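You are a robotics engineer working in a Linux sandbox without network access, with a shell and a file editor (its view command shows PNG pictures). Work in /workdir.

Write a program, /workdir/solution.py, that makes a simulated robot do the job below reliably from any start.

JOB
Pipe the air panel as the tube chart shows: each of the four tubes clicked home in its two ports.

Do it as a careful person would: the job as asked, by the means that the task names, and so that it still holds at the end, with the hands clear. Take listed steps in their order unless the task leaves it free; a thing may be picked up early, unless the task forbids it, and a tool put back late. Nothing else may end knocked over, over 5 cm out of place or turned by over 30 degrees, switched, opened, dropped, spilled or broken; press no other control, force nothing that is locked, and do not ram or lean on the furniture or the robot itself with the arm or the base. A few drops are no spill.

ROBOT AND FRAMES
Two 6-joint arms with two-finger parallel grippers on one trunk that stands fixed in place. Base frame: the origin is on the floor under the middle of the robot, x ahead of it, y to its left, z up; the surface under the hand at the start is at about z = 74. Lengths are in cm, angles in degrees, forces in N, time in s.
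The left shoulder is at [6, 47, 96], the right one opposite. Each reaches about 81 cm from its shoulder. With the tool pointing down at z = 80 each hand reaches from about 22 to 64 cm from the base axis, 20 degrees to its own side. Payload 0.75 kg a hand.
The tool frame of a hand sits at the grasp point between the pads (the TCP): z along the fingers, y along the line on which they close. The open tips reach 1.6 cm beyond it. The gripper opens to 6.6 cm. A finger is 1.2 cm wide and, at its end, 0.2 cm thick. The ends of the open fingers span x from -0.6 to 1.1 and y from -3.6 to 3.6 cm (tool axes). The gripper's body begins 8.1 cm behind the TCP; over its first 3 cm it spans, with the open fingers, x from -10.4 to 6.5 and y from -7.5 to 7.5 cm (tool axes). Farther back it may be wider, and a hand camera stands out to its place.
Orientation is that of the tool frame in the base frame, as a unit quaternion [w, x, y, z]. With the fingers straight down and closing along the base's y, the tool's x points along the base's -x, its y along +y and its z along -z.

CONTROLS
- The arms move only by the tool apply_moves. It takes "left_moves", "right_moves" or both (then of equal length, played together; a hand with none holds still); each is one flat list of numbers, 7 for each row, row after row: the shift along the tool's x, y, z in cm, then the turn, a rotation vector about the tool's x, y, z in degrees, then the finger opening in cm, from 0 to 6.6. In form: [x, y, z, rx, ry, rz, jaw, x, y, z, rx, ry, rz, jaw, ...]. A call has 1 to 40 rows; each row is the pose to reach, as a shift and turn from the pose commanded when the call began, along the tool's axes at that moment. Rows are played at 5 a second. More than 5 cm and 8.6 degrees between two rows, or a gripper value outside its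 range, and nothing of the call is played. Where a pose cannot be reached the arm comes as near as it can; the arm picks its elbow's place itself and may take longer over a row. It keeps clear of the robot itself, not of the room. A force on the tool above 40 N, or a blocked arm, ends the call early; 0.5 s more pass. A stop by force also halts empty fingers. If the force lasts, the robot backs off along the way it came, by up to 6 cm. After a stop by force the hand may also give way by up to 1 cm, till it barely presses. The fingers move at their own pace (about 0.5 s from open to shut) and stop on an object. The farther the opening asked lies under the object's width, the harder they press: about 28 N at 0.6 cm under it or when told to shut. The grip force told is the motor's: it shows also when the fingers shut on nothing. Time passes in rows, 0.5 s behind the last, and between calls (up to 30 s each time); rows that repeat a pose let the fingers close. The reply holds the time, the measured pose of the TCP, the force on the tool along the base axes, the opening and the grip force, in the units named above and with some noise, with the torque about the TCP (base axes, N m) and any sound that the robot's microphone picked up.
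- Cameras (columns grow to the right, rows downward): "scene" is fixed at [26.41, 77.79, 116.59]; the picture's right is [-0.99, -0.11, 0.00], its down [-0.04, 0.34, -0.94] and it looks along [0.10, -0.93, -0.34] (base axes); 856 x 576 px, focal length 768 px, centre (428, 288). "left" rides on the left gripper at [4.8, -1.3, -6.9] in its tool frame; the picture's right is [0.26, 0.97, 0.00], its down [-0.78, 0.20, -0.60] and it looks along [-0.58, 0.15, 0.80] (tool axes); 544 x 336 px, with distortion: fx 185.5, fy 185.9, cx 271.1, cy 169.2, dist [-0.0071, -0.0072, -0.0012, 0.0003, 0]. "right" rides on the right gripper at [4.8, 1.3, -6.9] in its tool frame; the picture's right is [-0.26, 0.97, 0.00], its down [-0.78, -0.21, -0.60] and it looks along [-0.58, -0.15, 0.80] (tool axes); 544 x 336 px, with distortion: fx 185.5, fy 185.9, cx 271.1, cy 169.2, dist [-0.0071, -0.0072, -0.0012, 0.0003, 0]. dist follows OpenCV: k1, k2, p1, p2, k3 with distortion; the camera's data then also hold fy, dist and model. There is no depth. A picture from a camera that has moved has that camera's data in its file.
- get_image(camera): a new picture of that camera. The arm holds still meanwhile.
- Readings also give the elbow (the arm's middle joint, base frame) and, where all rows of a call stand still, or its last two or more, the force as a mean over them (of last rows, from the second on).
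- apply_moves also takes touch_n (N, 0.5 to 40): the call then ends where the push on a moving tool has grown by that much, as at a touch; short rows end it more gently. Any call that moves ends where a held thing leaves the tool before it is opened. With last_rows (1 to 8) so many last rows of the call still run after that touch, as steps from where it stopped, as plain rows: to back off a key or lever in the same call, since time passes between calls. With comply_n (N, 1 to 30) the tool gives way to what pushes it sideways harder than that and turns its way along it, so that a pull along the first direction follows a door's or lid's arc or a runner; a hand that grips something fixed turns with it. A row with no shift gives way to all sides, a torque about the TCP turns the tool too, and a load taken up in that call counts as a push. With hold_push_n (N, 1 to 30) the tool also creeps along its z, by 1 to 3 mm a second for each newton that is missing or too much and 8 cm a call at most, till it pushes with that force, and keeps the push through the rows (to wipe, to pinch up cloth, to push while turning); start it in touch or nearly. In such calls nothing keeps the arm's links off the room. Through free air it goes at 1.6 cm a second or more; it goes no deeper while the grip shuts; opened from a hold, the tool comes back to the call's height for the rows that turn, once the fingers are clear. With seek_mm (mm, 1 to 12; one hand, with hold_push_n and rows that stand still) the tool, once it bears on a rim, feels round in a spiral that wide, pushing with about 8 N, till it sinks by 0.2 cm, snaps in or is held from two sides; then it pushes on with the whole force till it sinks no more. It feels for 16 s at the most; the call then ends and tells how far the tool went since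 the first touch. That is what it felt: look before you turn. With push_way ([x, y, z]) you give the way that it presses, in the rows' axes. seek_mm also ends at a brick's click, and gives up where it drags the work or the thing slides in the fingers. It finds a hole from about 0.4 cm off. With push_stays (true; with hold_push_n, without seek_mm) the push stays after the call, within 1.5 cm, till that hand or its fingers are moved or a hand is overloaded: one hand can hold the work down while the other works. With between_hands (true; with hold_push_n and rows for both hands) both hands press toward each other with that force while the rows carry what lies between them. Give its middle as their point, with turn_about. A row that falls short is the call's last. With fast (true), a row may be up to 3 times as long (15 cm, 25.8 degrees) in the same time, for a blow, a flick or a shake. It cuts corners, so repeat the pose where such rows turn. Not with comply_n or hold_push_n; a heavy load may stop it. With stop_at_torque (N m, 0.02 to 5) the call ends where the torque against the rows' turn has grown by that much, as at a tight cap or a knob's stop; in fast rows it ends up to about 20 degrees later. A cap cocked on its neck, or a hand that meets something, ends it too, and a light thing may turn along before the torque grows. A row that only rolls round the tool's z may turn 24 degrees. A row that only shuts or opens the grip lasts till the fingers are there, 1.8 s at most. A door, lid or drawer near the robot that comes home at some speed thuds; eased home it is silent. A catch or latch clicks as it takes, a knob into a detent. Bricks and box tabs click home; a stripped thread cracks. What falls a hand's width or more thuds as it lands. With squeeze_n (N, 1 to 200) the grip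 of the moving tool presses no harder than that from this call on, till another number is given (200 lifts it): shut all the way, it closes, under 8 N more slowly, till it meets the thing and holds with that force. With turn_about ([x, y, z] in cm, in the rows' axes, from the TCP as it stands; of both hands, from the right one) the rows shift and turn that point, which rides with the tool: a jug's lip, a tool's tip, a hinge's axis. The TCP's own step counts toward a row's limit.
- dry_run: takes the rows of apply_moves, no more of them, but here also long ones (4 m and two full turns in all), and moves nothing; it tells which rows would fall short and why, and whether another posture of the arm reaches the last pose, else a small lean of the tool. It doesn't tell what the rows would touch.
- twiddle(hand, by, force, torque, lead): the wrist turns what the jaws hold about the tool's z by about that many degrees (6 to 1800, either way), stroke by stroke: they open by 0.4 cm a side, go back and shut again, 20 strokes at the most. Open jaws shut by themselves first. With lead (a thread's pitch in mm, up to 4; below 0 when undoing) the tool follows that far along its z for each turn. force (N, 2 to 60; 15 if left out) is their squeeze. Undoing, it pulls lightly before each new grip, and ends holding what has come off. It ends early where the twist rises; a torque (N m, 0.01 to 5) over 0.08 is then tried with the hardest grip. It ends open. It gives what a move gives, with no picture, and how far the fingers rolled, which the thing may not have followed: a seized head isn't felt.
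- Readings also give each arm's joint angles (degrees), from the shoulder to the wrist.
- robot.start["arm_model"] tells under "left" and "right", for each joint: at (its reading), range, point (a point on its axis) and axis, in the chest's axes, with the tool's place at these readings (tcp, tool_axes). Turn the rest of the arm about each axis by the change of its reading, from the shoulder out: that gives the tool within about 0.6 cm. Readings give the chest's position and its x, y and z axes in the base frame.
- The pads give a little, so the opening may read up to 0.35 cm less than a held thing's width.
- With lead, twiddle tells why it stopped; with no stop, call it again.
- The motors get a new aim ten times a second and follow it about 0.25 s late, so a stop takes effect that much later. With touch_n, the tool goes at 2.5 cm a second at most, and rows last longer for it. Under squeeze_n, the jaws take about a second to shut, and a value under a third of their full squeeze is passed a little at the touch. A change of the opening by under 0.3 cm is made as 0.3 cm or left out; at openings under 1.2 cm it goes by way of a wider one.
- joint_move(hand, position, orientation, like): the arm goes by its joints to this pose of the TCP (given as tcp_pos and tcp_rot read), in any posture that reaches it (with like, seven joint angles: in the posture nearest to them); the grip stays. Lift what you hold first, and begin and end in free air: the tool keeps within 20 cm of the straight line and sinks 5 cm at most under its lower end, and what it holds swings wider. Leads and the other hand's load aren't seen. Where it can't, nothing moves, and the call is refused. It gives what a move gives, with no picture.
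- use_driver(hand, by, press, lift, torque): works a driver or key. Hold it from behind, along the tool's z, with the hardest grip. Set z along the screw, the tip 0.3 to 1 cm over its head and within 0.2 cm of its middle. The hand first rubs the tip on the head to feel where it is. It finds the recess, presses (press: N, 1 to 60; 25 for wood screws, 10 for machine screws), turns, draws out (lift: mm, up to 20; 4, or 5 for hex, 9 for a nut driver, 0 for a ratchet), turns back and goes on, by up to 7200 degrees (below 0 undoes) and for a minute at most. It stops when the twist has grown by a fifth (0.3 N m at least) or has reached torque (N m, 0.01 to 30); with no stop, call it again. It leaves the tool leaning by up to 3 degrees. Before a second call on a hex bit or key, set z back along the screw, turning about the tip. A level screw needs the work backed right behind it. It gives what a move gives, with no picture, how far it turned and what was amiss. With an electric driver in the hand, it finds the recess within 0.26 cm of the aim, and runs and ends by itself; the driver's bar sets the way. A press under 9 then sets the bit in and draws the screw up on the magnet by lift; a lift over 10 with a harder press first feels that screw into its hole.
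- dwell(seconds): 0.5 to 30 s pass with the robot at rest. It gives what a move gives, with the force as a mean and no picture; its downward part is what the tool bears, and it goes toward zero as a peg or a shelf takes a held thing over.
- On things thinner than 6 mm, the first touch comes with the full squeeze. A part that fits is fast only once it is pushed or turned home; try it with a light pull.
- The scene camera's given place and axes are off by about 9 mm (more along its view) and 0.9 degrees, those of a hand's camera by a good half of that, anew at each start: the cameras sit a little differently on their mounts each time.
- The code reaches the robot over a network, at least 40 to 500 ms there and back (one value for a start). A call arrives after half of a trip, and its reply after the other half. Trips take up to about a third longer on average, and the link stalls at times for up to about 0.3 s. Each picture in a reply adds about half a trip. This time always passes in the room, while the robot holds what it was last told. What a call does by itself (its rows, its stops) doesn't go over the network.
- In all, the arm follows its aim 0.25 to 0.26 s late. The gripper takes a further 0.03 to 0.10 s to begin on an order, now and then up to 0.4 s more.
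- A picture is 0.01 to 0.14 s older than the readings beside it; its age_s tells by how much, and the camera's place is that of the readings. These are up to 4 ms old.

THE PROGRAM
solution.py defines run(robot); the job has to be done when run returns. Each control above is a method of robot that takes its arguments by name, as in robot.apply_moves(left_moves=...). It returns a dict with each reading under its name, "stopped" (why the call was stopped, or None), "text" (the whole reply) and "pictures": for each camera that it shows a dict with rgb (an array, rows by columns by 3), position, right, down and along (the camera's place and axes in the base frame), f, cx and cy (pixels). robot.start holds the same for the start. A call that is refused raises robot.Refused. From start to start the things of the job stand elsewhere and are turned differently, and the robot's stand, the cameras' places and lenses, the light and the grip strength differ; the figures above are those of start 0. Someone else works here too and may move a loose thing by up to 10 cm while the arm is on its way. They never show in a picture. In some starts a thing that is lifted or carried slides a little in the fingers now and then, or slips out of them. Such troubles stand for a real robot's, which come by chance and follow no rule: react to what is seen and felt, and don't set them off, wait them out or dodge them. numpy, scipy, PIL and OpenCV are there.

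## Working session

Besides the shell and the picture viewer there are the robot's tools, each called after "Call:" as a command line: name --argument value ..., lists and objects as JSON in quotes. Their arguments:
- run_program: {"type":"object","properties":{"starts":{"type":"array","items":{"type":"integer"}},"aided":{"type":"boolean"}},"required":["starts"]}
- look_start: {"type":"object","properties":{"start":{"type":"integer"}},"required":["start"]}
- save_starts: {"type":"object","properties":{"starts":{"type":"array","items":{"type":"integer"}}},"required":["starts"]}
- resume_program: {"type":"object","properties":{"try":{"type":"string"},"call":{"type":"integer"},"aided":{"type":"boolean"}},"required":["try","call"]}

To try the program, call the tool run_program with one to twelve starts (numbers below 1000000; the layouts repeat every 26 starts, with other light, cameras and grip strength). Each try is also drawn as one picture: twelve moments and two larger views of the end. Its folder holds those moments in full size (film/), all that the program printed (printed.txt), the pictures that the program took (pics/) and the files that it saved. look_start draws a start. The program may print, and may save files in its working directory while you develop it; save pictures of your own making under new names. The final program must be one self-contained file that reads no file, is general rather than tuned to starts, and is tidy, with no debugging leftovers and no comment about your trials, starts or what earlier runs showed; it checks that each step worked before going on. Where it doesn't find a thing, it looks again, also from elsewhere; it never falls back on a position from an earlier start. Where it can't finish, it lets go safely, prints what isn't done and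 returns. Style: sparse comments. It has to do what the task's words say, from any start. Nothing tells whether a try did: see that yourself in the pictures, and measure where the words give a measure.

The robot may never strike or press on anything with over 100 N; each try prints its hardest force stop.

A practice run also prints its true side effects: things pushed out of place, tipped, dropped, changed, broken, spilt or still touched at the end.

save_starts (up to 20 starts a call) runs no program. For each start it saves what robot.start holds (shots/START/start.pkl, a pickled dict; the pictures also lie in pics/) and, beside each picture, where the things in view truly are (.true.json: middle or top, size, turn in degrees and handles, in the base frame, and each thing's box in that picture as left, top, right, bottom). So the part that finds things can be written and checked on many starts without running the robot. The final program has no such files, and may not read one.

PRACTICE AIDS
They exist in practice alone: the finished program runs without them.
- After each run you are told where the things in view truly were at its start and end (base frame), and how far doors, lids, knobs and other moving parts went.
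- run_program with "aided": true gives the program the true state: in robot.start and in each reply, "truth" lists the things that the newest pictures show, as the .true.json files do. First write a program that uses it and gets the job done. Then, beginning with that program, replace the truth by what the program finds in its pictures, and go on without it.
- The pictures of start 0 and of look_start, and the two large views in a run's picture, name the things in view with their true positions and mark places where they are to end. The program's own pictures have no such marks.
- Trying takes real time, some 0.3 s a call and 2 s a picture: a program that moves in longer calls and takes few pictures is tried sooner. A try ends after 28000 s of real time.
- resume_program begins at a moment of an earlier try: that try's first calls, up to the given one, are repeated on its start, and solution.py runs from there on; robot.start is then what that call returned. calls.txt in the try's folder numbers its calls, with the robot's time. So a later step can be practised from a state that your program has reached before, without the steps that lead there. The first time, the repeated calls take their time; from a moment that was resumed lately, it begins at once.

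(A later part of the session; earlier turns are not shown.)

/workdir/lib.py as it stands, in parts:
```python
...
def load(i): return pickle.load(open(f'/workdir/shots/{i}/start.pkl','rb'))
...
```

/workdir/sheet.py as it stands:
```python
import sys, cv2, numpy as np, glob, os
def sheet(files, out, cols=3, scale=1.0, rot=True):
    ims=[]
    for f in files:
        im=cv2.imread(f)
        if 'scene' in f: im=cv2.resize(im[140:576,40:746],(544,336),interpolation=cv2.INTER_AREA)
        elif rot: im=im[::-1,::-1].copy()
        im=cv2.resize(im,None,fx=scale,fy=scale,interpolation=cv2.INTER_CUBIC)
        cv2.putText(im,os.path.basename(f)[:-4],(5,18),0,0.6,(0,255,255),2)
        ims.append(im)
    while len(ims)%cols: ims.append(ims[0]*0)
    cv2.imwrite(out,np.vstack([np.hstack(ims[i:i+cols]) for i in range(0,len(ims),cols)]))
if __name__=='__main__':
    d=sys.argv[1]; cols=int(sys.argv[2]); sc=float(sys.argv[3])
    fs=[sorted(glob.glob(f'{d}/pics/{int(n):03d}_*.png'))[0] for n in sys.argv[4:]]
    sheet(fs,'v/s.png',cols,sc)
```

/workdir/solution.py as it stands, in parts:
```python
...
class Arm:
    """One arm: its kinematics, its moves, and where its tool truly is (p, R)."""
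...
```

```bash
cd /workdir && cat rp.py lib.py t9.py ps.py; ls runs; cat runs/013_start1/notes.txt | cut -c1-200 | head -150
```

```text
from lib import *
import re
class Replay:
    """Plays a logged run back to the job."""
    class Refused(Exception): pass
    class End(BaseException): pass
    def __init__(self, d, upto=10**9):
        self.log=pickle.load(open(f'runs/{d}/log.pkl','rb')); self.start=self.log[0][2]; self.i=0; self.k=0; self.upto=upto
        self.files=sorted((f for f in glob.glob(f'runs/{d}/pics/*.png') if not f.split('/')[-1].startswith('000_')),key=lambda f:int(f.split('/')[-1].split('_')[0]))
    def __getattr__(self,name):
        def g(**kw):
            self.i+=1
            if self.i>=len(self.log) or self.i>self.upto: raise Replay.End()
            n,k,out=self.log[self.i]
            if n!=name or k.get('camera')!=kw.get('camera'): print('diverged at',self.i,n,name); raise Replay.End()
            if name=='get_image':
                out=dict(out); c=kw['camera']; out['pictures']={c:dict(out['pictures'][c],rgb=cv2.imread(self.files[self.k])[...,::-1].copy())}; self.k+=1
            return out
        return g
import glob, pickle, numpy as np, os
for _f in sorted(glob.glob('/workdir/src/[a-x]_*.py')): exec(compile(open(_f).read(),_f,'exec'))
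np.set_printoptions(precision=2,suppress=True,linewidth=170)
def load(i): return pickle.load(open(f'/workdir/shots/{i}/start.pkl','rb'))
def grid(ims,cols,out='v/z.png'):
    ims=list(ims)
    while len(ims)%cols: ims.append(ims[0]*0)
    cv2.imwrite(out,np.vstack([np.hstack(ims[i:i+cols]) for i in range(0,len(ims),cols)]))
def canvas(v,k=2): return cv2.resize(np.clip(v.rgb,0,255).astype(np.uint8)[...,::-1],None,fx=k,fy=k,interpolation=cv2.INTER_CUBIC)
def dots(im,px,k=2,col=(255,0,255),r=0):
    for q in np.reshape(px,(-1,2)):
        cv2.circle(im,(int(round((q[0]+.5)*k-.5)),int(round((q[1]+.5)*k-.5))),r,col,-1)
from lib import *
import sys
for i in map(int,sys.argv[1:]) if sys.argv[1:] else range(26):
    class F: start=load(i)
    NOTES.clear(); t0=time.time(); j=Job(F); v=j.locate(); t1=time.time(); w=j.choose(v)
    arm,plug,slant,goal=w
    print(i,j.panel.origin[:2],NOTES[-1],arm.side,plug.colour,plug.c,slant,goal if isinstance(goal,str) else goal.c, j.planner.place(arm,in_grip(plug.colour,slant),goal) if isinstance(goal,str) else '','%.1f %.1f'%(t1-t0,time.time()-t1))
# ps.py run cols scale p-numbers...  (p numbers as in notes)
import sys,glob
from sheet import sheet
d='runs/'+sys.argv[1]
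F=sorted((f for f in glob.glob(f'{d}/pics/*.png') if not f.split('/')[-1].startswith('000_')),key=lambda f:int(f.split('/')[-1].split('_')[0]))
sheet([F[int(n)-1] for n in sys.argv[4:]],'v/s.png',int(sys.argv[2]),float(sys.argv[3]))
003_start0
004_start24
004_start4
004_start9
005_start0
006_start0
007_start0
008_start0
009_start0
010_start0
011_start0
012_start0
013_start0
013_start1
013_start14
  0 p0   0s init left 200 [0.40 0.17 0.02]
  0 p0   0s init right 173 [-0.52 -0.05 0.17]
  0 p0   0s panel [46.99 9.35 0.00] -0.50 [1.07 -0.73 -1.02 0.01 0.00 -0.00]
  0 p0   0s found red ([38.99 -0.34 74.80] [0.02 -1.00 -0.10] 1.92) ([40.60 30.83 74.83] [0.07 0.99 0.08] 0.85)
  0 p0   0s cost 4.67
  0 p0   0s ==== pipe left red [38.99 -0.34 74.80] 52 A
  3 p1  14s   look left 0 [0.00 0.00 0.00]
  3 p1  14s   plug ([39.61 -0.19 74.80] [-0.06 -1.00 0.00] 0.94) ([39.61 -0.20 74.84] [-0.05 -1.00 0.04] 0.94)
  3 p1  14s   off [-2.63 -0.19 2.96] [-5.40 0.67 -4.36]
  5 p2  19s   look left 14 [0.00 0.00 0.00]
  5 p2  19s   plug ([39.60 -0.15 74.80] [-0.06 -1.00 -0.01] 0.96) ([39.60 -0.15 74.78] [-0.06 -1.00 -0.02] 0.96)
  5 p2  19s   off [0.17 -0.01 -0.18] [-0.26 -0.21 -0.45]
  6 p2  22s   down [0.04 -0.22 0.77]
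  7 p2  24s   down [0.15 -0.05 0.02] [-0.80 -0.20 5.10]
  8 p2  26s   grip 1.36 [0.31 0.00 1.17] [0.79 -0.00 0.62]
 10 p3  28s   look left 33 [-0.59 -0.30 0.05]
 10 p3  28s   held [0.25 0.05 1.27] 52.63 0.79 1.36
 10 p3  28s       est-truth rad/tan/z [-0.06 -0.05 -0.01] tilt 90.81 90
 10 p3  28s insert A 35 1.05
 13 p4  39s   look left 255 [0.04 -0.53 0.08]
 14 p5  39s   held [0.25 0.05 1.24] 53.88 0.54 1.36
 14 p5  39s   both [0.29 0.05 1.11] 50.53 0.56 22
 14 p5  39s       est-truth rad/tan/z [0.07 -0.03 0.09] tilt 3.17 0
 14 p5  39s   tip [0.18 -0.65 2.08] 3.17
 16 p6  42s   look left 274 [-0.00 -0.01 0.00]
 17 p7  42s   held [0.23 0.04 1.28] 54.18 0.63 1.36
 17 p7  42s   both [0.27 0.01 1.15] 51.61 0.62 21
 17 p7  42s       est-truth rad/tan/z [0.05 0.07 0.02] tilt 2.85 3
 17 p7  42s   tip [0.12 0.20 0.70] 2.85
 18 p7  46s     at [-0.04 0.03 0.55]
 19 p7  48s     at [0.02 -0.04 0.29]
 20 p7  51s    peck [0.00 0.00 0.00] [0.01 -0.06 -0.07] [-2.80 3.10 3.80]
 21 p7  53s     in [0.07 0.05 -0.36] [-4.80 7.00 6.30]
 22 p7  56s     in [0.08 0.04 -0.46] [-6.30 8.90 9.30]
 23 p7  58s     in [0.09 0.03 -0.69] [-5.10 7.20 11.30]
 24 p8  58s   look left 236 [-0.05 0.04 -0.00]
 25 p9  58s   held [0.22 0.04 1.25] 52.43 0.70 1.36
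 25 p9  58s   both [0.26 0.02 1.14] 49.78 0.66 22
 25 p9  58s       est-truth rad/tan/z [0.11 0.09 0.04] tilt 5.12 4
 25 p9  58s   tip [0.08 0.16 -0.67] 5.12
 29 p10  66s   look left 241 [0.02 -0.03 0.00]
 29 p10  66s   heel [-0.09 0.11 0.13]
 30 p10  68s   heel [-0.00 0.02 -0.11]
 33 p10  75s   press 10 [-0.02 0.06 0.16] [0.50 0.60 11.80] 0.56
 34 p10  78s     ['heard: snap']
 34 p10  78s   press 17 [-0.07 0.04 -0.37] [3.50 -5.10 17.60] 0.56
 41 p12  91s   look left 117 [0.06 0.22 -0.03]
 42 p13  91s   look right 114 [-0.01 0.10 0.06]
 42 p13  91s found red ([42.96 25.66 76.50] [-0.53 0.20 -0.82] 1.67)
 42 p13  91s found green ([29.69 -14.03 74.76] [0.08 -0.99 -0.07] 2.05) ([27.95 17.06 74.74] [-0.10 0.99 -0.01] 1.26)
 42 p13  91s cost 10.26
 42 p13  91s ==== pipe left green [27.95 17.06 74.74] 52 B
 45 p14 104s   look left 70 [0.06 -0.04 -0.04]
 45 p14 104s   plug ([28.01 17.24 74.66] [-0.05 1.00 0.01] 0.94) ([28.01 17.24 74.65] [-0.05 1.00 0.01] 0.94)
 45 p14 104s   off [-1.96 -0.40 3.01] [1.44 0.36 -3.12]
 47 p15 107s   look left 19 [0.00 0.00 0.00]
 47 p15 107s   plug ([28.06 17.21 74.68] [-0.05 1.00 0.00] 0.94) ([28.06 17.21 74.69] [-0.05 1.00 0.00] 0.94)
 47 p15 107s   off [-0.25 -0.13 0.17] [0.44 0.32 -0.32]
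 48 p15 110s   down [-0.01 0.12 0.40]
 49 p15 113s   down [-0.08 0.01 0.11] [-1.80 4.60 6.20]
 50 p15 114s   grip 1.36 [0.28 0.00 1.25] [0.78 -0.00 0.62]
 52 p16 116s   look left 49 [-0.02 0.04 0.01]
 52 p16 116s   held [0.16 0.05 1.35] 47.83 0.84 1.36
 52 p16 116s       est-truth rad/tan/z [0.07 -0.08 -0.26] tilt 86.13 90
 52 p16 116s insert B 20 1.50
 55 p17 129s   look left 333 [-0.16 -0.15 -0.06]
 56 p18 129s   held [0.12 0.05 1.37] 46.76 0.65 1.36
 56 p18 129s   both [0.20 0.01 1.18] 46.94 0.61 19
 56 p18 129s       est-truth rad/tan/z [0.18 0.09 0.03] tilt 3.19 4
 56 p18 129s   tip [-0.09 0.01 2.51] 3.19
 58 p19 133s   look left 316 [-0.00 -0.01 -0.02]
 59 p20 133s   held [0.13 0.05 1.34] 45.98 0.84 1.36
 59 p20 133s   both [0.13 0.05 1.34] 46.01 0.66 14
 59 p20 133s       est-truth rad/tan/z [0.32 0.07 -0.00] tilt 1.49 5
 59 p20 133s   tip [0.12 -0.12 0.48] 1.49
 60 p20 136s     at [0.12 0.01 0.53]
 61 p20 139s     at [-0.12 0.03 0.17]
 62 p20 142s     at [0.00 -0.02 0.49]
 63 p20 144s    peck [0.00 0.00 0.00] [0.07 -0.05 -0.05] [-1.30 -0.70 2.20]
 64 p20 146s     in [0.08 -0.06 -0.05] [0.20 -2.80 7.40]
 66 p21 149s   look left 298 [0.00 0.02 -0.00]
 67 p22 149s   held [0.14 0.04 1.32] 46.89 0.78 1.36
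 67 p22 149s   both [0.21 0.01 1.16] 47.91 0.67 17
 67 p22 149s       est-truth rad/tan/z [0.08 0.08 0.03] tilt 1.14 5
 67 p22 149s   tip [-0.36 0.12 0.41] 1.14
 68 p22 153s     at [-0.00 0.09 0.40]
 69 p22 155s     at [0.05 0.01 0.63]
 70 p22 158s     at [0.06 -0.08 0.42]
 71 p22 160s     at [-0.05 0.02 0.07]
 72 p22 162s    peck [-0.06 0.03 0.00] [0.04 0.07 -0.07] [1.20 1.30 3.00]
 73 p22 165s     in [0.16 0.13 -0.28] [1.20 0.10 2.60]
 74 p22 167s     in [0.16 0.16 -0.37] [1.80 1.70 6.40]
 75 p22 170s     in [0.14 0.11 -0.73] [0.60 2.10 7.60]
 76 p23 170s   look left 277 [0.01 0.00 0.04]
 77 p24 170s   held [0.11 0.04 1.36] 47.37 0.78 1.36
 77 p24 170s   both [0.18 0.02 1.23] 50.27 0.60 19
 77 p24 170s       est-truth rad/tan/z [0.13 0.07 0.01] tilt 2.72 4
 77 p24 170s   tip [0.11 0.12 -0.71] 2.72
 81 p25 177s   look left 311 [0.01 -0.02 -0.03]
 81 p25 177s   heel [-0.11 0.19 -0.06]
 82 p25 180s   heel [-0.03 0.10 -0.19]
 85 p25 187s   press 10 [-0.16 0.08 0.07] [-2.00 3.40 12.40] 0.56
 86 p25 189s     ['heard: snap']
 86 p25 189s   press 17 [-0.12 -0.09 -0.42] [1.50 -2.80 17.40] 0.56
 93 p27 203s   look left 118 [0.04 0.15 -0.00]
 94 p28 203s   look right 110 [-0.05 0.03 0.02]
 94 p28 203s found red ([42.97 25.60 76.54] [-0.37 0.29 -0.88] 1.68)
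 94 p28 203s found green ([35.84 -13.73 75.34] [-0.85 -0.38 -0.37] 1.95)
 94 p28 203s cost 9.69
 94 p28 203s ==== pipe right green [35.84 -13.73 75.34] 52 PULL
 97 p29 211s   look right 24 [0.00 0.00 0.00]
 97 p29 211s   plug ([35.93 -13.39 75.42] [-0.86 -0.36 -0.37] 0.78) ([35.93 -13.41 74.93] [-0.92 -0.37 0.10] 0.55)
 97 p29 211s   off [-1.22 -0.01 3.81] [-1.25 0.99 -1.33]
 99 p30 215s   look right 18 [0.00 0.00 0.00]
 99 p30 215s   plug ([35.94 -13.37 75.52] [-0.88 -0.37 -0.31] 0.77) ([35.97 -13.38 75.18] [-0.92 -0.36 0.15] 0.55)
 99 p30 215s   off [-0.06 0.07 0.13] [-1.75 3.64 -0.25]
100 p30 218s   down [-0.12 -0.03 0.33]
101 p30 220s   down [0.05 0.06 0.02] [-2.00 -1.90 0.70]
102 p30 222s   grip 1.36 [0.40 0.00 1.16] [0.79 -0.00 0.62]
104 p31 224s   look right 0 [0.00 0.00 0.00]
104 p31 224s   held [0.93 0.03 1.03] 54.87 0.37 1.36
104 p31 224s       est-truth rad/tan/z [-1.30 -0.22 0.67] tilt 74.65 69
104 p31 224s insert PULL 70 0.97
106 p32 232s   look right 151 [-0.15 -0.96 -0.40]
107 p33 232s   held [1.39 0.03 1.45] 54.19 0.50 1.36
107 p33 232s   both [1.63 0.04 1.62] 50.98 0.80 24
107 p33 232s       est-truth rad/tan/z [0.01 0.01 -0.02] tilt 2.77 4
107 p33 232s   tip [-0.17 -0.75 1.06] 2.77
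108 p33 235s     at [-0.06 0.06 0.26]
109 p33 238s     at [-0.07 0.12 0.33]
110 p33 240s     at [0.04 -0.09 0.28]
111 p33 242s     at [-0.13 -0.12 0.14]
112 p33 245s     at [-0.04 -0.03 0.32]
113 p33 247s    peck [0.00 0.00 0.00] [0.02 -0.06 -0.22] [-4.40 -2.60 3.00]
114 p33 250s     in [-0.05 -0.10 -0.40] [-0.70 -1.70 6.80]
115 p33 252s     in [-0.05 -0.08 -0.44] [-1.40 -1.70 6.90]
116 p33 254s     in [-0.06 -0.14 -0.57] [0.50 -1.00 9.20]
118 p34 257s   look right 150 [-0.04 -0.01 0.07]
119 p35 257s   held [1.55 -0.01 1.76] 48.24 0.81 1.36
119 p35 257s   both [1.55 -0.01 1.73] 46.77 0.75 18
119 p35 257s       est-truth rad/tan/z [0.02 0.04 0.03] tilt 6.78 8
119 p35 257s   tip [0.01 -0.02 -0.48] 6.78
121 p36 263s   look right 146 [0.03 -0.10 -0.08]
122 p37 263s   held [1.49 -0.08 1.89] 34.73 0.82 1.36
122 p37 263s   both [1.50 -0.08 1.88] 33.45 0.77 19
122 p37 263s       est-truth rad/tan/z [0.09 -0.02 0.06] tilt 12.78 9
122 p37 263s   tip [0.12 0.18 -0.41] 12.78
124 p38 269s   look right 158 [-0.05 -0.11 -0.02]
125 p39 269s   held [1.56 -0.08 1.87] 31.71 0.82 1.36
125 p39 269s   both [1.54 -0.09 1.90] 33.12 0.78 23
```

```bash
cd /workdir && cat runs/013_start1/notes.txt | cut -c1-200 | grep -E "====|!!!!|found|cost|snap|insert|grip|recover" | tail -n +18; ls runs/013_start1 runs/013_start1/film; cat shots/1/pics/*scene*.true.json | head -c 3000
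```

```text
102 p30 222s   grip 1.36 [0.40 0.00 1.16] [0.79 -0.00 0.62]
104 p31 224s insert PULL 70 0.97
197 p58 416s     ['heard: snap']
205 p61 430s found red ([42.94 25.68 76.60] [-0.47 0.23 -0.85] 1.64)
205 p61 430s found blue ([33.21 -7.20 74.74] [0.03 -1.00 -0.01] 2.09) ([33.41 24.23 74.68] [-0.07 1.00 0.00] 1.96)
205 p61 430s cost 10.28
205 p61 430s ==== pipe left blue [33.21 -7.20 74.74] 52 P
213 p63 455s   grip 1.36 [0.41 0.00 1.21] [0.78 -0.00 0.62]
215 p64 458s insert P 30 1.12
274 p81 577s     ['heard: snap']
282 p84 592s found red ([42.90 25.67 76.42] [-0.47 0.30 -0.83] 1.28)
282 p84 592s found blue ([33.15 27.34 75.23] [-0.93 0.11 -0.36] 2.00)
282 p84 592s cost 8.93
282 p84 592s ==== pipe left blue [33.15 27.34 75.23] 52 AIR
291 p86 613s   grip 1.36 [0.35 0.00 1.11] [0.78 -0.00 0.62]
293 p87 616s insert AIR 50 0.70
319 p94 669s     ['heard: snap']
327 p97 684s found red ([40.26 28.04 75.53] [-0.75 0.50 -0.44] 1.62)
327 p97 684s cost 6.03
327 p97 684s ==== pipe left red [40.26 28.04 75.53] 60 PUSH
335 p99 703s   grip 1.36 [0.24 0.00 0.99] [0.86 -0.00 0.51]
337 p100 706s insert PUSH -75 5.59
486 p143 1006s     ['heard: snap']
494 p146 1022s found yellow ([39.11 -16.34 74.76] [0.08 -0.99 -0.09] 1.55) ([37.18 14.91 74.78] [0.00 0.99 -0.12] 1.48)
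494 p146 1022s cost 6.88
494 p146 1022s ==== pipe left yellow [37.18 14.91 74.78] 52 PEDAL
502 p148 1046s   grip 1.36 [0.22 0.00 1.15] [0.78 -0.00 0.62]
504 p149 1049s insert PEDAL 40 0.71
530 p156 1103s     ['heard: snap']
538 p159 1116s found yellow ([42.83 5.60 76.50] [-0.32 -0.35 -0.88] 1.27)
543 p162 1124s found yellow
548 p165 1133s found yellow ([42.93 5.57 76.47] [-0.37 -0.35 -0.86] 1.82)
553 p168 1141s found yellow ([42.87 5.63 76.56] [-0.42 -0.33 -0.84] 1.85)
558 p171 1147s found yellow ([42.88 5.60 76.48] [-0.33 -0.42 -0.84] 1.39)
runs/013_start1:
calls.txt
film
film.png
hand.pkl
log.pkl
notes.txt
pics
printed.txt
solution.py

runs/013_start1/film:
00_0s.png
01_149s.png
02_274s.png
03_468s.png
04_647s.png
05_762s.png
06_839s.png
07_889s.png
08_972s.png
09_1117s.png
10_1133s.png
11_1149s.png
{"time_s": 0.0, "things": [{"name": "blue air tube", "centre": [33.6, 8.8, 74.4], "corners": [[33.6, 23.4, 74.7], [33.6, -5.8, 74.7], [33.6, -5.8, 74.7], [33.6, 23.4, 74.7]], "top_z": 74.8, "box": [389, 346, 481, 460]}, {"name": "blue tube plug", "centre": [33.6, 25.2, 74.7], "size": [1.5, 1.5, 4.0], "yaw": 6.0, "tilt": 90, "foot_top_z": [74.0, 75.5], "box": [367, 455, 394, 486]}, {"name": "blue tube plug", "centre": [33.6, -7.6, 74.7], "size": [1.5, 1.5, 4.0], "yaw": 4.0, "tilt": 90, "foot_top_z": [74.0, 75.5], "box": [473, 335, 490, 353]}, {"name": "yellow air tube", "centre": [35.0, -1.2, 74.7], "corners": [[31.8, 13.1, 74.9], [37.3, -15.5, 74.7], [37.3, -15.5, 74.7], [31.8, 13.1, 74.9]], "top_z": 75.0, "box": [442, 316, 477, 411]}, {"name": "yellow tube plug", "centre": [31.6, 14.9, 74.8], "size": [1.5, 1.5, 4.0], "yaw": 98.0, "tilt": 86, "foot_top_z": [73.9, 75.6], "box": [430, 409, 449, 437]}, {"name": "yellow tube plug", "centre": [37.6, -17.3, 74.7], "size": [1.5, 1.5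, 4.0], "yaw": 152.0, "tilt": 90, "foot_top_z": [74.0, 75.5], "box": [470, 307, 483, 323]}, {"name": "red air tube", "centre": [40.1, 15.6, 74.4], "corners": [[39.5, 1.0, 74.7], [39.5, 1.0, 74.7], [40.7, 30.2, 74.7], [40.7, 30.2, 74.7]], "top_z": 74.8, "box": [287, 360, 419, 483]}, {"name": "red tube plug", "centre": [40.8, 32.0, 74.7], "size": [1.5, 1.5, 4.0], "yaw": 3.0, "tilt": 90, "foot_top_z": [74.0, 75.5], "box": [257, 478, 292, 511]}, {"name": "red tube plug", "centre": [39.4, -0.8, 74.7], "size": [1.5, 1.5, 4.0], "yaw": 1.0, "tilt": 90, "foot_top_z": [74.0, 75.5], "box": [412, 348, 431, 367]}, {"name": "green air tube", "centre": [29.5, 1.8, 74.4], "corners": [[28.3, 16.3, 74.7], [30.1, -12.8, 74.7], [30.1, -12.8, 74.7], [28.3, 16.3, 74.7]], "top_z": 74.8, "box": [464, 330, 522, 433]}, {"name": "green tube plug", "centre": [28.2, 18.1, 74.7], "size": [1.5, 1.5, 4.0], "yaw": 56.0, "tilt": 90, "foot_top_z": [74.0, 75.5], "box": [450, 431, 471, 459]}, {"name": "green tube plug", "centre": [30.2, -14.6, 74.7], "size": [1.5, 1.5, 4.0], "yaw": 14.0, "tilt": 90, "foot_top_z": [74.0, 75.5], "box": [514, 320, 529, 337]}, {"name": "stepped seal", "centre": [38.5, -34.5, 74.5], "size": [5.7, 5.7, 0.9], "yaw": -90.0, "tilt": 0, "foot_top_z": [74.0, 74.9], "box": [486, 271, 521, 286]}, {"name": "magnet ring", "centre": [28.5, -34.5, 74.4], "size": [4.7, 4.7, 0.8], "yaw": -90.0, "tilt": 0, "foot_top_z": [74.0, 74.8], "box": [550, 279, 580, 293]}, {"name": "cylinder barrel", "centre": [50.0, -34.5, 78.8], "size": [5.7, 5.7, 9.6], "yaw": -90.0, "tilt": 0, "foot_top_z": [74.0, 83.6], "box": [420, 214, 455, 279]}, {"name": "tube chart", "centre": [73.1, 9.8, 87.3], "size": [42.0, 19.3, 26.5], "yaw": -94.0, "tilt": 0, "foot_top_z": [74.0, 100.5], "box": [0, 122, 302, 448]}]}
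```

View /workdir/start0/pics/000_scene.png

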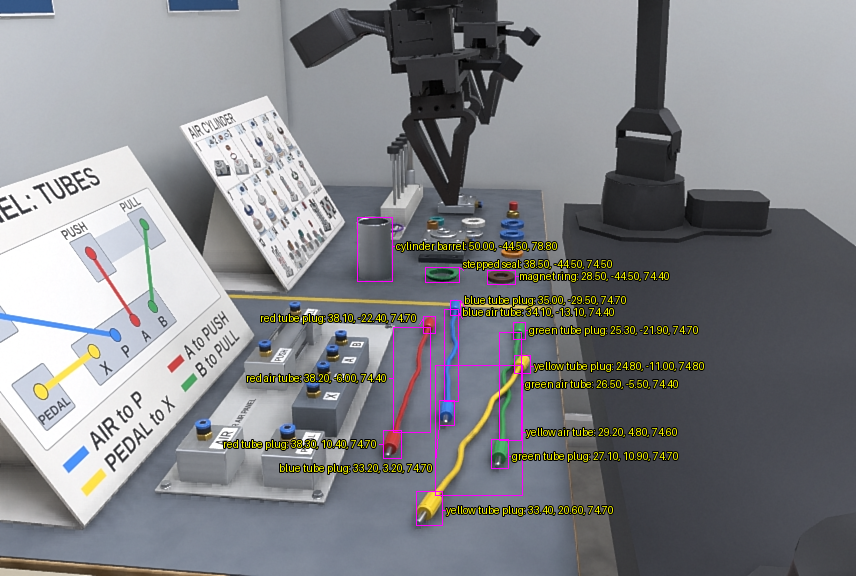

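```bash
cd /workdir && python3 ps.py 013_start1 3 0.75 11 26 59 82 95 144 157 158 159; ls runs/013_start1/pics | sed -n 1,10p
```

```text
000_left.json
000_left.png
000_right.json
000_right.png
000_scene.json
000_scene.png
005_left.json
005_left.png
008_left.json
008_left.png
```

View /workdir/v/s.png

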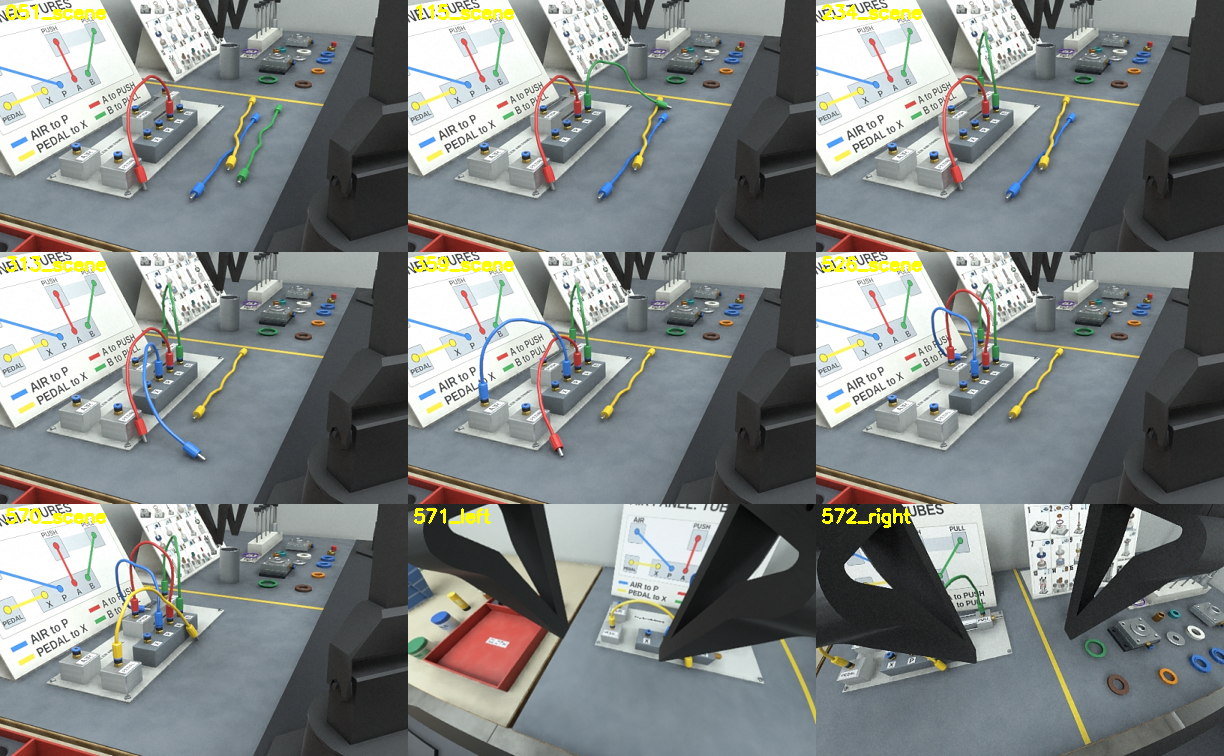

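```bash
cd /workdir && grep -l seek e*.py runs/*/solution.py; for r in 005 006 007 008 009 010 011 012; do echo == $r; grep -c . runs/${r}_start0/calls.txt; grep -i -E "seek|felt" runs/${r}_start0/printed.txt | head -5 | cut -c1-250; done; python3 - <<'E'
from lib import *
class F: start=load(0)
a=Arm(F,'right'); print(a.upper,a.fore,a.hand,a.kink,a.shoulder); print(a.limits)
try:
    import mujoco; print('mujoco')
except Exception as e: print(e)
E
cat runs/013_start0/notes.txt | cut -c1-180 | grep -E "====|!!!!|snap|insert|recover"
```

```text
e3.py
runs/005_start0/solution.py
== 005
58
== 006
69
== 007
62
== 008
66
== 009
73
== 010
138
== 011
130
== 012
129
30.58930205153429 30.000648326327887 19.974388601406552 11.224273480741395 [  6.   -47.02  96.  ]
[[-175.  175.]
 [-104.   70.]
 [   2.  178.]
 [-175.  175.]
 [-105.  126.]
 [-175.  175.]]
mujoco
  0 p0   0s ==== pipe right red [38.15 9.07 74.76] 52 A
 11 p3  32s insert A 25 0.49
 76 p37 190s !!!! trouble the stem did not go in
 84 p40 205s ==== pipe right red [40.90 -26.23 74.69] 60 A
 94 p43 231s insert A 25 0.45
197 p75 476s !!!! trouble the stem did not go in
205 p78 489s ==== pipe right red [40.15 -5.54 74.78] 76 A
208 p79 500s !!!! trouble the plug cannot be taken this way
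215 p82 512s ==== pipe right red [40.10 -5.60 74.89] 76 A
218 p83 523s !!!! trouble the plug cannot be taken this way
225 p86 534s ==== pipe left red [29.19 3.22 74.84] 52 A
236 p89 568s insert A 5 1.83
332 p111 787s ==== pipe right red [38.84 -1.31 75.42] 68 PUSH
344 p115 818s insert PUSH 60 0.92
457 p147 1076s !!!! trouble the stem did not go in
465 p150 1096s ==== pipe left red [29.67 6.63 74.72] 68 PUSH
476 p153 1122s insert PUSH -75 3.04
502 p160 1183s     ['heard: snap']
510 p163 1201s ==== pipe right green [26.84 9.60 74.71] 60 B
521 p166 1230s insert B 25 0.56
603 p198 1437s !!!! trouble the stem did not go in
611 p201 1452s ==== pipe right green [34.03 -4.67 75.06] 60 B
614 p202 1462s !!!! trouble the plug cannot be taken this way
621 p205 1473s ==== pipe right green [33.93 -24.44 75.33] 60 B
632 p208 1500s insert B 20 0.85
682 p224 1613s ==== pipe right green [32.37 0.49 74.99] 76 PULL
685 p225 1624s !!!! trouble the plug cannot be taken this way
692 p228 1634s ==== pipe right green [32.36 0.55 75.04] 68 PULL
695 p229 1643s !!!! trouble the plug cannot be taken this way
702 p232 1653s ==== pipe right green [32.33 0.52 74.95] 76 PULL
705 p233 1664s !!!! trouble the plug cannot be taken this way
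712 p236 1674s ==== pipe left green [32.40 0.57 75.03] 90 ([30.55 1.86 74.76] [-0.34 0.94 0.00])
732 p243 1724s ==== pipe right green [30.82 3.94 74.90] 76 PULL
735 p244 1734s !!!! trouble the plug cannot be taken this way
742 p247 1744s ==== pipe right green [30.83 3.97 74.95] 76 PULL
745 p248 1754s !!!! trouble the plug cannot be taken this way
752 p251 1764s ==== pipe left green [30.82 3.98 74.91] 90 ([32.45 4.57 74.76] [-0.17 0.98 0.00])
775 p259 1823s ==== pipe left green [31.38 5.43 75.16] 90 ([32.45 4.57 74.76] [-0.17 0.98 0.00])
796 p266 1876s ==== pipe left green [31.54 5.25 75.04] 90 ([32.45 4.57 74.76] [-0.17 0.98 0.00])
818 p274 1933s ==== pipe left green [31.47 5.47 75.20] 90 ([32.45 4.57 74.76] [-0.17 0.98 0.00])
```

```bash
cd /workdir && cat runs/013_start14/notes.txt | cut -c1-200 | grep -E "====|!!!!|snap|insert|recover|\['"; cat runs/013_start0/notes.txt | grep found | cut -c1-150 | head -30
```

```text
  0 p0   0s ==== pipe right red [34.75 12.04 74.85] 52 A
  3 p1  12s !!!! trouble the plug is not where it was
 10 p4  23s ==== pipe left red [34.97 12.27 74.69] 68 A
 20 p7  46s insert A -35 1.28
 27 p11  67s     ['left hand out of reach, approached as far as the arm can: row 10 (row 10: joint 2 at its end (1 is at the shoulder); short by 0.3 cm and 1.0 degrees)']
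 27 p11  67s !!!! trouble out of reach
 28 p11  70s recover out of reach
 29 p11  77s     ['the left forearm leant on something, up to 11 N']
 33 p14  80s ==== pipe right red [35.47 -33.91 74.73] 60 A
 43 p17 103s insert A -35 0.64
 66 p24 150s     ['heard: snap']
 74 p27 165s ==== pipe left red [39.80 4.76 75.56] 105 ([32.43 0.13 74.76] [-0.17 0.98 0.00])
 86 p32 195s !!!! trouble the hand did not settle over the plug
 93 p35 204s ==== pipe right green [29.93 -30.31 74.81] 60 B
103 p38 232s insert B -30 0.88
195 p62 417s ==== pipe right blue [35.45 -17.28 74.80] 52 P
206 p65 448s insert P -30 0.91
297 p101 615s !!!! trouble the stem did not go in
305 p104 628s ==== pipe right green [37.73 2.68 74.96] 60 PULL
308 p105 638s !!!! trouble the plug cannot be taken this way
315 p108 648s ==== pipe right red [39.53 4.80 75.54] 90 ([30.53 -2.58 74.76] [-0.34 0.94 0.00])
320 p110 663s !!!! trouble the plug cannot be taken this way
327 p113 673s ==== pipe right blue [33.87 -12.78 74.85] 68 P
338 p116 700s insert P -25 1.38
455 p150 937s !!!! trouble the stem did not go in
463 p153 951s ==== pipe right yellow [23.29 -36.11 74.67] 52 X
467 p154 968s !!!! trouble out of reach
474 p157 981s ==== pipe right blue [33.48 -12.38 74.96] 52 P
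485 p160 1009s insert P -30 0.92
573 p198 1167s !!!! trouble the stem did not go in
581 p201 1179s ==== pipe left blue [44.24 15.05 74.72] 68 P
593 p205 1207s insert P -30 0.86
704 p237 1436s !!!! trouble the stem did not go in
712 p240 1449s ==== pipe right blue [35.23 -31.73 74.74] 52 P
723 p243 1483s insert P -30 0.92
783 p260 1610s     ['heard: snap']
791 p263 1624s ==== pipe left blue [35.43 7.70 75.61] 52 AIR
806 p268 1656s insert AIR -35 0.51
851 p279 1749s     ['heard: snap']
859 p282 1762s ==== pipe right green [37.65 2.73 74.96] 68 PULL
862 p283 1773s !!!! trouble the plug cannot be taken this way
869 p286 1783s ==== pipe left yellow [22.67 -4.94 74.82] 76 X
871 p286 1796s !!!! trouble out of reach
878 p289 1808s ==== pipe right yellow [23.26 -36.21 74.66] 60 PEDAL
880 p289 1822s !!!! trouble out of reach
887 p292 1836s ==== pipe left red [39.15 4.74 75.09] 120 ([34.77 2.47 74.76] [0.00 1.00 0.00])
899 p297 1863s !!!! trouble the hand did not settle over the plug
906 p300 1873s ==== pipe right yellow [22.70 -4.78 74.73] 68 PEDAL
908 p300 1885s !!!! trouble out of reach
915 p303 1896s ==== pipe right green [37.61 2.71 74.94] 76 PULL
925 p306 1920s insert PULL 60 2.42
974 p324 2019s     ['the right forearm leant on something, up to 48 N', 'hardest press of base, trunk or arm so far: 48 N', 'stops so far: 1', 'stopped in row 6 (right hand): the arm was blocked (fore
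974 p324 2019s !!!! trouble stopped in row 6 (right hand): the arm was blocked (forearm on something outside); the commanded pose is now the measured one
974 p324 2019s recover out of reach
975 p324 2028s     ['the right forearm leant on something, up to 18 N', 'heard: thud', 'hardest press of base, trunk or arm so far: 48 N', 'stops so far: 1']
976 p324 2032s     ['hardest press of base, trunk or arm so far: 48 N', 'stops so far: 1']
977 p324 2035s     ['hardest press of base, trunk or arm so far: 48 N', 'stops so far: 1']
  0 p0   0s found red ([37.76 -22.21 74.71] [0.05 -1.00 -0.08] 1.60) ([38.15 9.07 74.76] [0.09 0.99 -0.04] 1.50)
 84 p40 205s found red ([40.90 -26.23 74.69] [-0.26 -0.97 -0.04] 1.72) ([33.48 -0.13 75.76] [-0.92 0.35 0.17] 1.54)
205 p78 489s found red ([29.27 3.36 74.75] [-0.32 -0.95 0.01] 1.94) ([40.15 -5.54 74.78] [-0.22 -0.96 -0.15] 1.67)
215 p82 512s found red ([29.27 3.36 74.88] [-0.28 -0.96 -0.06] 1.95) ([40.10 -5.60 74.89] [-0.26 -0.96 -0.10] 1.60)
225 p86 534s found red ([29.19 3.22 74.84] [-0.32 -0.95 0.03] 1.90) ([40.12 -5.53 74.89] [-0.26 -0.96 -0.06] 1.69)
332 p111 787s found red ([38.84 -1.31 75.42] [-0.38 -0.83 -0.40] 1.88)
465 p150 1096s found red ([29.67 6.63 74.72] [-0.94 -0.35 -0.03] 1.83)
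510 p163 1201s found green ([25.00 -21.60 74.69] [-0.08 -1.00 -0.06] 1.35) ([26.84 9.60 74.71] [0.02 1.00 -0.04] 1.17)
611 p201 1452s found green ([34.03 -4.67 75.06] [-0.93 0.32 -0.19] 1.95) ([33.96 -24.58 75.27] [-0.93 -0.37 -0.04] 1.66)
621 p205 1473s found green ([34.07 -4.63 75.01] [-0.92 0.30 -0.25] 1.93) ([33.93 -24.44 75.33] [-0.95 -0.30 -0.03] 1.71)
682 p224 1613s found green ([32.37 0.49 74.99] [-0.95 -0.26 -0.15] 1.92)
692 p228 1634s found green ([32.36 0.55 75.04] [-0.90 -0.38 -0.20] 1.91)
702 p232 1653s found green ([32.33 0.52 74.95] [-0.97 -0.20 -0.15] 1.92)
712 p236 1674s found green ([32.40 0.57 75.03] [-0.96 -0.24 -0.15] 1.93)
712 p236 1674s found blue ([34.30 -28.94 74.86] [0.04 -0.99 -0.15] 1.34) ([38.28 1.58 74.78] [0.31 0.95 -0.04] 1.32)
712 p236 1674s found yellow ([30.17 -7.98 74.71] [-0.99 -0.14 -0.03] 1.57) ([52.04 7.35 74.86] [0.00 1.00 0.07] 0.36)
732 p243 1724s found green ([30.82 3.94 74.90] [-0.99 0.06 -0.13] 1.99)
742 p247 1744s found green ([30.83 3.97 74.95] [-0.99 0.03 -0.14] 1.99)
752 p251 1764s found green ([30.82 3.98 74.91] [-0.99 0.05 -0.14] 2.00)
752 p251 1764s found blue ([38.27 1.88 74.77] [0.24 0.97 0.00] 1.55) ([34.41 -29.16 74.72] [0.01 -1.00 0.00] 1.38)
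775 p259 1823s found green ([31.38 5.43 75.16] [-0.95 0.20 -0.23] 1.92)
775 p259 1823s found blue ([38.09 1.45 75.05] [0.32 0.94 -0.10] 1.55) ([34.44 -29.21 74.62] [-0.03 -1.00 -0.00] 1.37)
796 p266 1876s found green ([31.54 5.25 75.04] [-0.97 0.22 -0.11] 1.95)
796 p266 1876s found blue ([38.15 1.58 74.84] [0.24 0.97 -0.04] 1.74) ([34.40 -28.99 74.79] [0.03 -1.00 -0.10] 1.36)
818 p274 1933s found green ([31.47 5.47 75.20] [-0.95 0.26 -0.18] 1.85)
818 p274 1933s found blue ([38.31 1.93 74.65] [0.17 0.98 0.02] 1.52) ([34.39 -29.15 74.78] [0.02 -1.00 -0.00] 1.38)
```

```bash
cd /workdir && sed -n '/insert A 25 0.49/,/trouble/p' runs/013_start0/notes.txt | cut -c1-130 | grep -v -E "look|held" | head -70
```

```text
 11 p3  32s insert A 25 0.49
 14 p5  40s   both [0.18 -0.03 1.21] 52.43 0.49 22
 14 p5  40s       est-truth rad/tan/z [0.01 0.06 0.02] tilt 6.34 6
 14 p5  40s   tip [-0.70 0.31 2.31] 6.34
 17 p7  46s   both [-0.02 -0.05 1.59] 42.05 0.37 8
 17 p7  46s       est-truth rad/tan/z [0.49 0.02 -0.05] tilt 9.05 1
 17 p7  46s   tip [0.82 -0.10 1.06] 9.05
 20 p9  54s   both [0.08 -0.02 1.42] 37.85 0.50 15
 20 p9  54s       est-truth rad/tan/z [0.44 -0.01 -0.13] tilt 6.68 8
 20 p9  54s   tip [0.32 0.11 1.56] 6.68
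 23 p11  60s   both [0.15 -0.01 1.20] 47.80 0.58 20
 23 p11  60s       est-truth rad/tan/z [0.06 0.00 0.00] tilt 9.76 15
 23 p11  60s   tip [-0.76 -0.15 0.81] 9.76
 26 p13  68s   both [-0.03 0.01 1.62] 44.30 0.40 6
 26 p13  68s       est-truth rad/tan/z [0.55 -0.02 -0.04] tilt 4.09 5
 26 p13  68s   tip [0.85 0.03 1.14] 4.09
 27 p13  73s     at [-0.06 -0.01 0.58]
 28 p13  76s     at [-0.06 0.04 0.16]
 29 p13  78s     at [-0.15 -0.12 0.14]
 30 p13  81s     at [0.08 0.05 0.41]
 31 p13  84s     at [0.12 -0.04 0.39]
 32 p13  86s    peck [0.00 0.00 0.00] [0.07 -0.06 -0.06] [-1.50 -3.00 4.90]
 33 p13  89s     in [0.08 -0.02 -0.07] [-2.00 -2.20 8.20]
 36 p15  92s   both [0.06 -0.01 1.51] 33.44 0.46 13
 36 p15  92s       est-truth rad/tan/z [0.50 -0.04 -0.05] tilt 13.94 6
 36 p15  92s   tip [0.34 0.05 0.69] 13.94
 39 p17 101s   both [0.15 -0.01 1.23] 41.80 0.57 18
 39 p17 101s       est-truth rad/tan/z [0.18 -0.05 -0.04] tilt 8.67 20
 39 p17 101s   tip [-0.41 -0.38 1.06] 8.67
 42 p19 108s   both [0.18 -0.00 1.20] 49.08 0.61 21
 42 p19 108s       est-truth rad/tan/z [0.04 -0.01 0.08] tilt 7.18 11
 42 p19 108s   tip [-0.39 -0.03 1.17] 7.18
 45 p21 116s   both [-0.04 -0.02 1.65] 41.74 0.39 7
 45 p21 116s       est-truth rad/tan/z [0.60 0.01 -0.08] tilt 6.24 4
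 45 p21 116s   tip [0.54 0.28 0.91] 6.24
 48 p23 122s   both [0.09 -0.02 1.38] 39.11 0.52 16
 48 p23 122s       est-truth rad/tan/z [0.39 -0.05 -0.07] tilt 4.82 9
 48 p23 122s   tip [0.19 0.00 1.42] 4.82
 51 p25 128s   both [0.15 -0.02 1.21] 48.00 0.59 21
 51 p25 128s       est-truth rad/tan/z [0.09 0.04 0.00] tilt 8.93 14
 51 p25 128s   tip [-0.42 -0.29 1.00] 8.93
 54 p27 136s   both [-0.01 -0.03 1.59] 42.29 0.43 7
 54 p27 136s       est-truth rad/tan/z [0.53 -0.05 -0.13] tilt 4.44 5
 54 p27 136s   tip [0.25 0.25 0.85] 4.44
 55 p27 140s     at [0.14 0.09 0.75]
 56 p27 143s     at [-0.25 -0.17 0.00]
 57 p27 146s     at [0.29 0.02 0.47]
 58 p27 148s     at [0.04 0.06 0.40]
 59 p27 151s     at [-0.02 -0.15 0.25]
 60 p27 154s    peck [-0.14 -0.06 0.00] [-0.33 0.05 -0.54] [-3.80 -2.60 0.20]
 61 p27 156s     in [-0.46 -0.44 -1.30] [-1.10 -2.00 1.10]
 63 p29 156s   both [0.18 0.02 1.25] 49.74 0.55 21
 63 p29 156s       est-truth rad/tan/z [0.06 0.07 -0.01] tilt 4.20 7
 63 p29 156s   tip [-1.10 -0.64 -1.32] 4.20
 66 p31 161s   both [0.05 -0.01 1.52] 33.67 0.43 11
 66 p31 161s       est-truth rad/tan/z [0.55 -0.03 -0.11] tilt 13.79 6
 66 p31 161s   tip [0.07 -0.21 0.93] 13.79
 69 p33 170s   both [0.16 -0.01 1.19] 39.43 0.59 18
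 69 p33 170s       est-truth rad/tan/z [0.20 -0.06 0.01] tilt 5.46 19
 69 p33 170s   tip [-0.28 -0.36 1.10] 5.46
 72 p35 176s   both [0.15 0.00 1.21] 46.75 0.64 22
 72 p35 176s       est-truth rad/tan/z [0.13 -0.01 0.08] tilt 7.53 14
 72 p35 176s   tip [-0.43 -0.08 1.08] 7.53
 75 p37 184s   both [0.10 0.01 1.32] 41.74 0.51 18
 75 p37 184s       est-truth rad/tan/z [0.27 0.04 0.05] tilt 5.50 6
 75 p37 184s   tip [0.32 0.11 1.14] 5.50
 76 p37 190s !!!! trouble the stem did not go in
```

```bash
cd /workdir && cat e3.py | head -60; cat runs/005_start0/printed.txt | cut -c1-220 | tail -40
```

```text
def true_plugs(truth, colour):
    ends = np.array([t['corners'] for t in truth if t['name'] == colour + ' air tube'][0])
    out = []
    for t in truth:
        if t['name'] == colour + ' tube plug':
            c = np.array(t['centre']); a = unit(c - ends[np.argmin(np.linalg.norm(ends - c, axis=1))])
            out.append((Plug(colour, c - 0.7 * a, a), t['tilt']))
    return out

class Exp:
    def __init__(self, robot, O):
        self.robot = robot; self.panel = Panel(O, 0); self.rng = np.random.default_rng(0)
        self.arms = {s: Arm(robot, s) for s in ('left', 'right')}
        for s, a in self.arms.items():
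            v = View(robot.start['pictures'][s]); a.calibrate([(v, a.opening)]); a.register(a.place(v), self.panel, self.rng)
    def n(self): return '#%d' % (len(self.robot.items) - 1)
    def look(self, arm):
        v = arm.picture(); p = arm.p; g = arm.register(v, self.panel, self.rng); note(self.n(), 'look', g, arm.p - p); return v
    def go(self, arm, p, R, h):
        poses = route(arm, p, R, h); r = arm.play(poses + poses[-1:]); note(self.n(), 'go', arm.p - p, arm.q, extra(r))
    def truth(self, colour):
        return true_plugs(self.robot.get_image(camera='scene')['truth'], colour)
    def pick(self, arm, plug, slant=53):
        arm.jaw = 3.2
        p, R = grip_pose(plug, slant, -UP, 0.63)
        self.go(arm, p + 5 * UP, R, 88)
        for h, reaches in ((2.0, (12, 8, 5, 3, 2, 2)), (0.0, (8, 5, 3, 2, 2)), (0, (5, 3, 2, 2))):
            v = self.look(arm); plug = plug.fitted([v], firmness([1, 1, .3], [5, 5, 15]), reaches)
            p, R = grip_pose(plug, slant, -UP, 0.63)
            note('plug', plug.c, plug.a, plug.cover, 'to go', p - arm.p, np.degrees(rotvec(R @ arm.R.T)))
            r = arm.shift_to(p + h * UP, R); note(self.n(), 'err', arm.p - p - h * UP, arm.force, extra(r))
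        r = arm.grip(0.0, 2); note('grip', arm.opening, r[arm.side + '_grasp_force'])
        held = Plug(plug.colour, arm.R.T @ (plug.c - arm.p) * [1, 0, 1], arm.R.T @ plug.a * [1, 0, 1])
        note('expected', held.c, held.a)
        arm.nudge(4 * UP)
        return self.in_hand(arm, self.look(arm), held)
    def in_hand(self, arm, v, held):
        loc = arm.in_tool(v); loc.hidden = arm.finger_mask(v, (arm.sign,))
        f = held.fitted([loc], firmness([.5, .05, .5], [2, 10, 2]))
        note('held', f.c, 'slant', np.degrees(np.arctan2(f.a[0], f.a[2])), 'yaw', np.degrees(f.a[1]), 'cover', f.cover, 'sd', np.sqrt(np.diag(f.cov))[[0, 2, 4]] * [1, 1, 57], 'open', arm.opening)
        t = self.robot.items[-1][2].get('truth')
        try:
            c = arm.p + arm.R @ f.c; a = arm.R @ f.a
            T, tilt = min(true_plugs(t, held.colour), key=lambda x: np.linalg.norm(x[0].c - c))
            note('   est-truth', c - T.c, 'tilt est', angle(a, -UP), 'true', tilt)
        except Exception as e: note('no truth')
        return f
    def insert(self, arm, held, port, az, **kw):
        m = self.panel.port(port)
        self.go(arm, *upright_pose(held, az, m + 3 * UP), 87)
        for i, h in enumerate((1.2, 0.7, 0.6, 0.6)):
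            held = self.in_hand(arm, self.look(arm), held)
            tip = arm.p + arm.R @ held.at(TIP); note('tip', tip - m, 'axis', arm.R @ held.a)
            if i >= 2 and np.linalg.norm((tip - m)[:2]) < 0.12: break
            arm.shift_to(*upright_pose(held, az, m + h * UP))
        self.robot.get_image(camera='scene')
        p0 = arm.p
        r = arm.play([arm.aim] * 10, push_way=[float(x) for x in arm.read_R.T @ (arm.read_R @ arm.R.T @ -UP)], **kw)
        note(self.n(), 'push', r['t'], arm.p - p0, arm.force, extra(r))
        held = self.in_hand(arm, self.look(arm), held)
```

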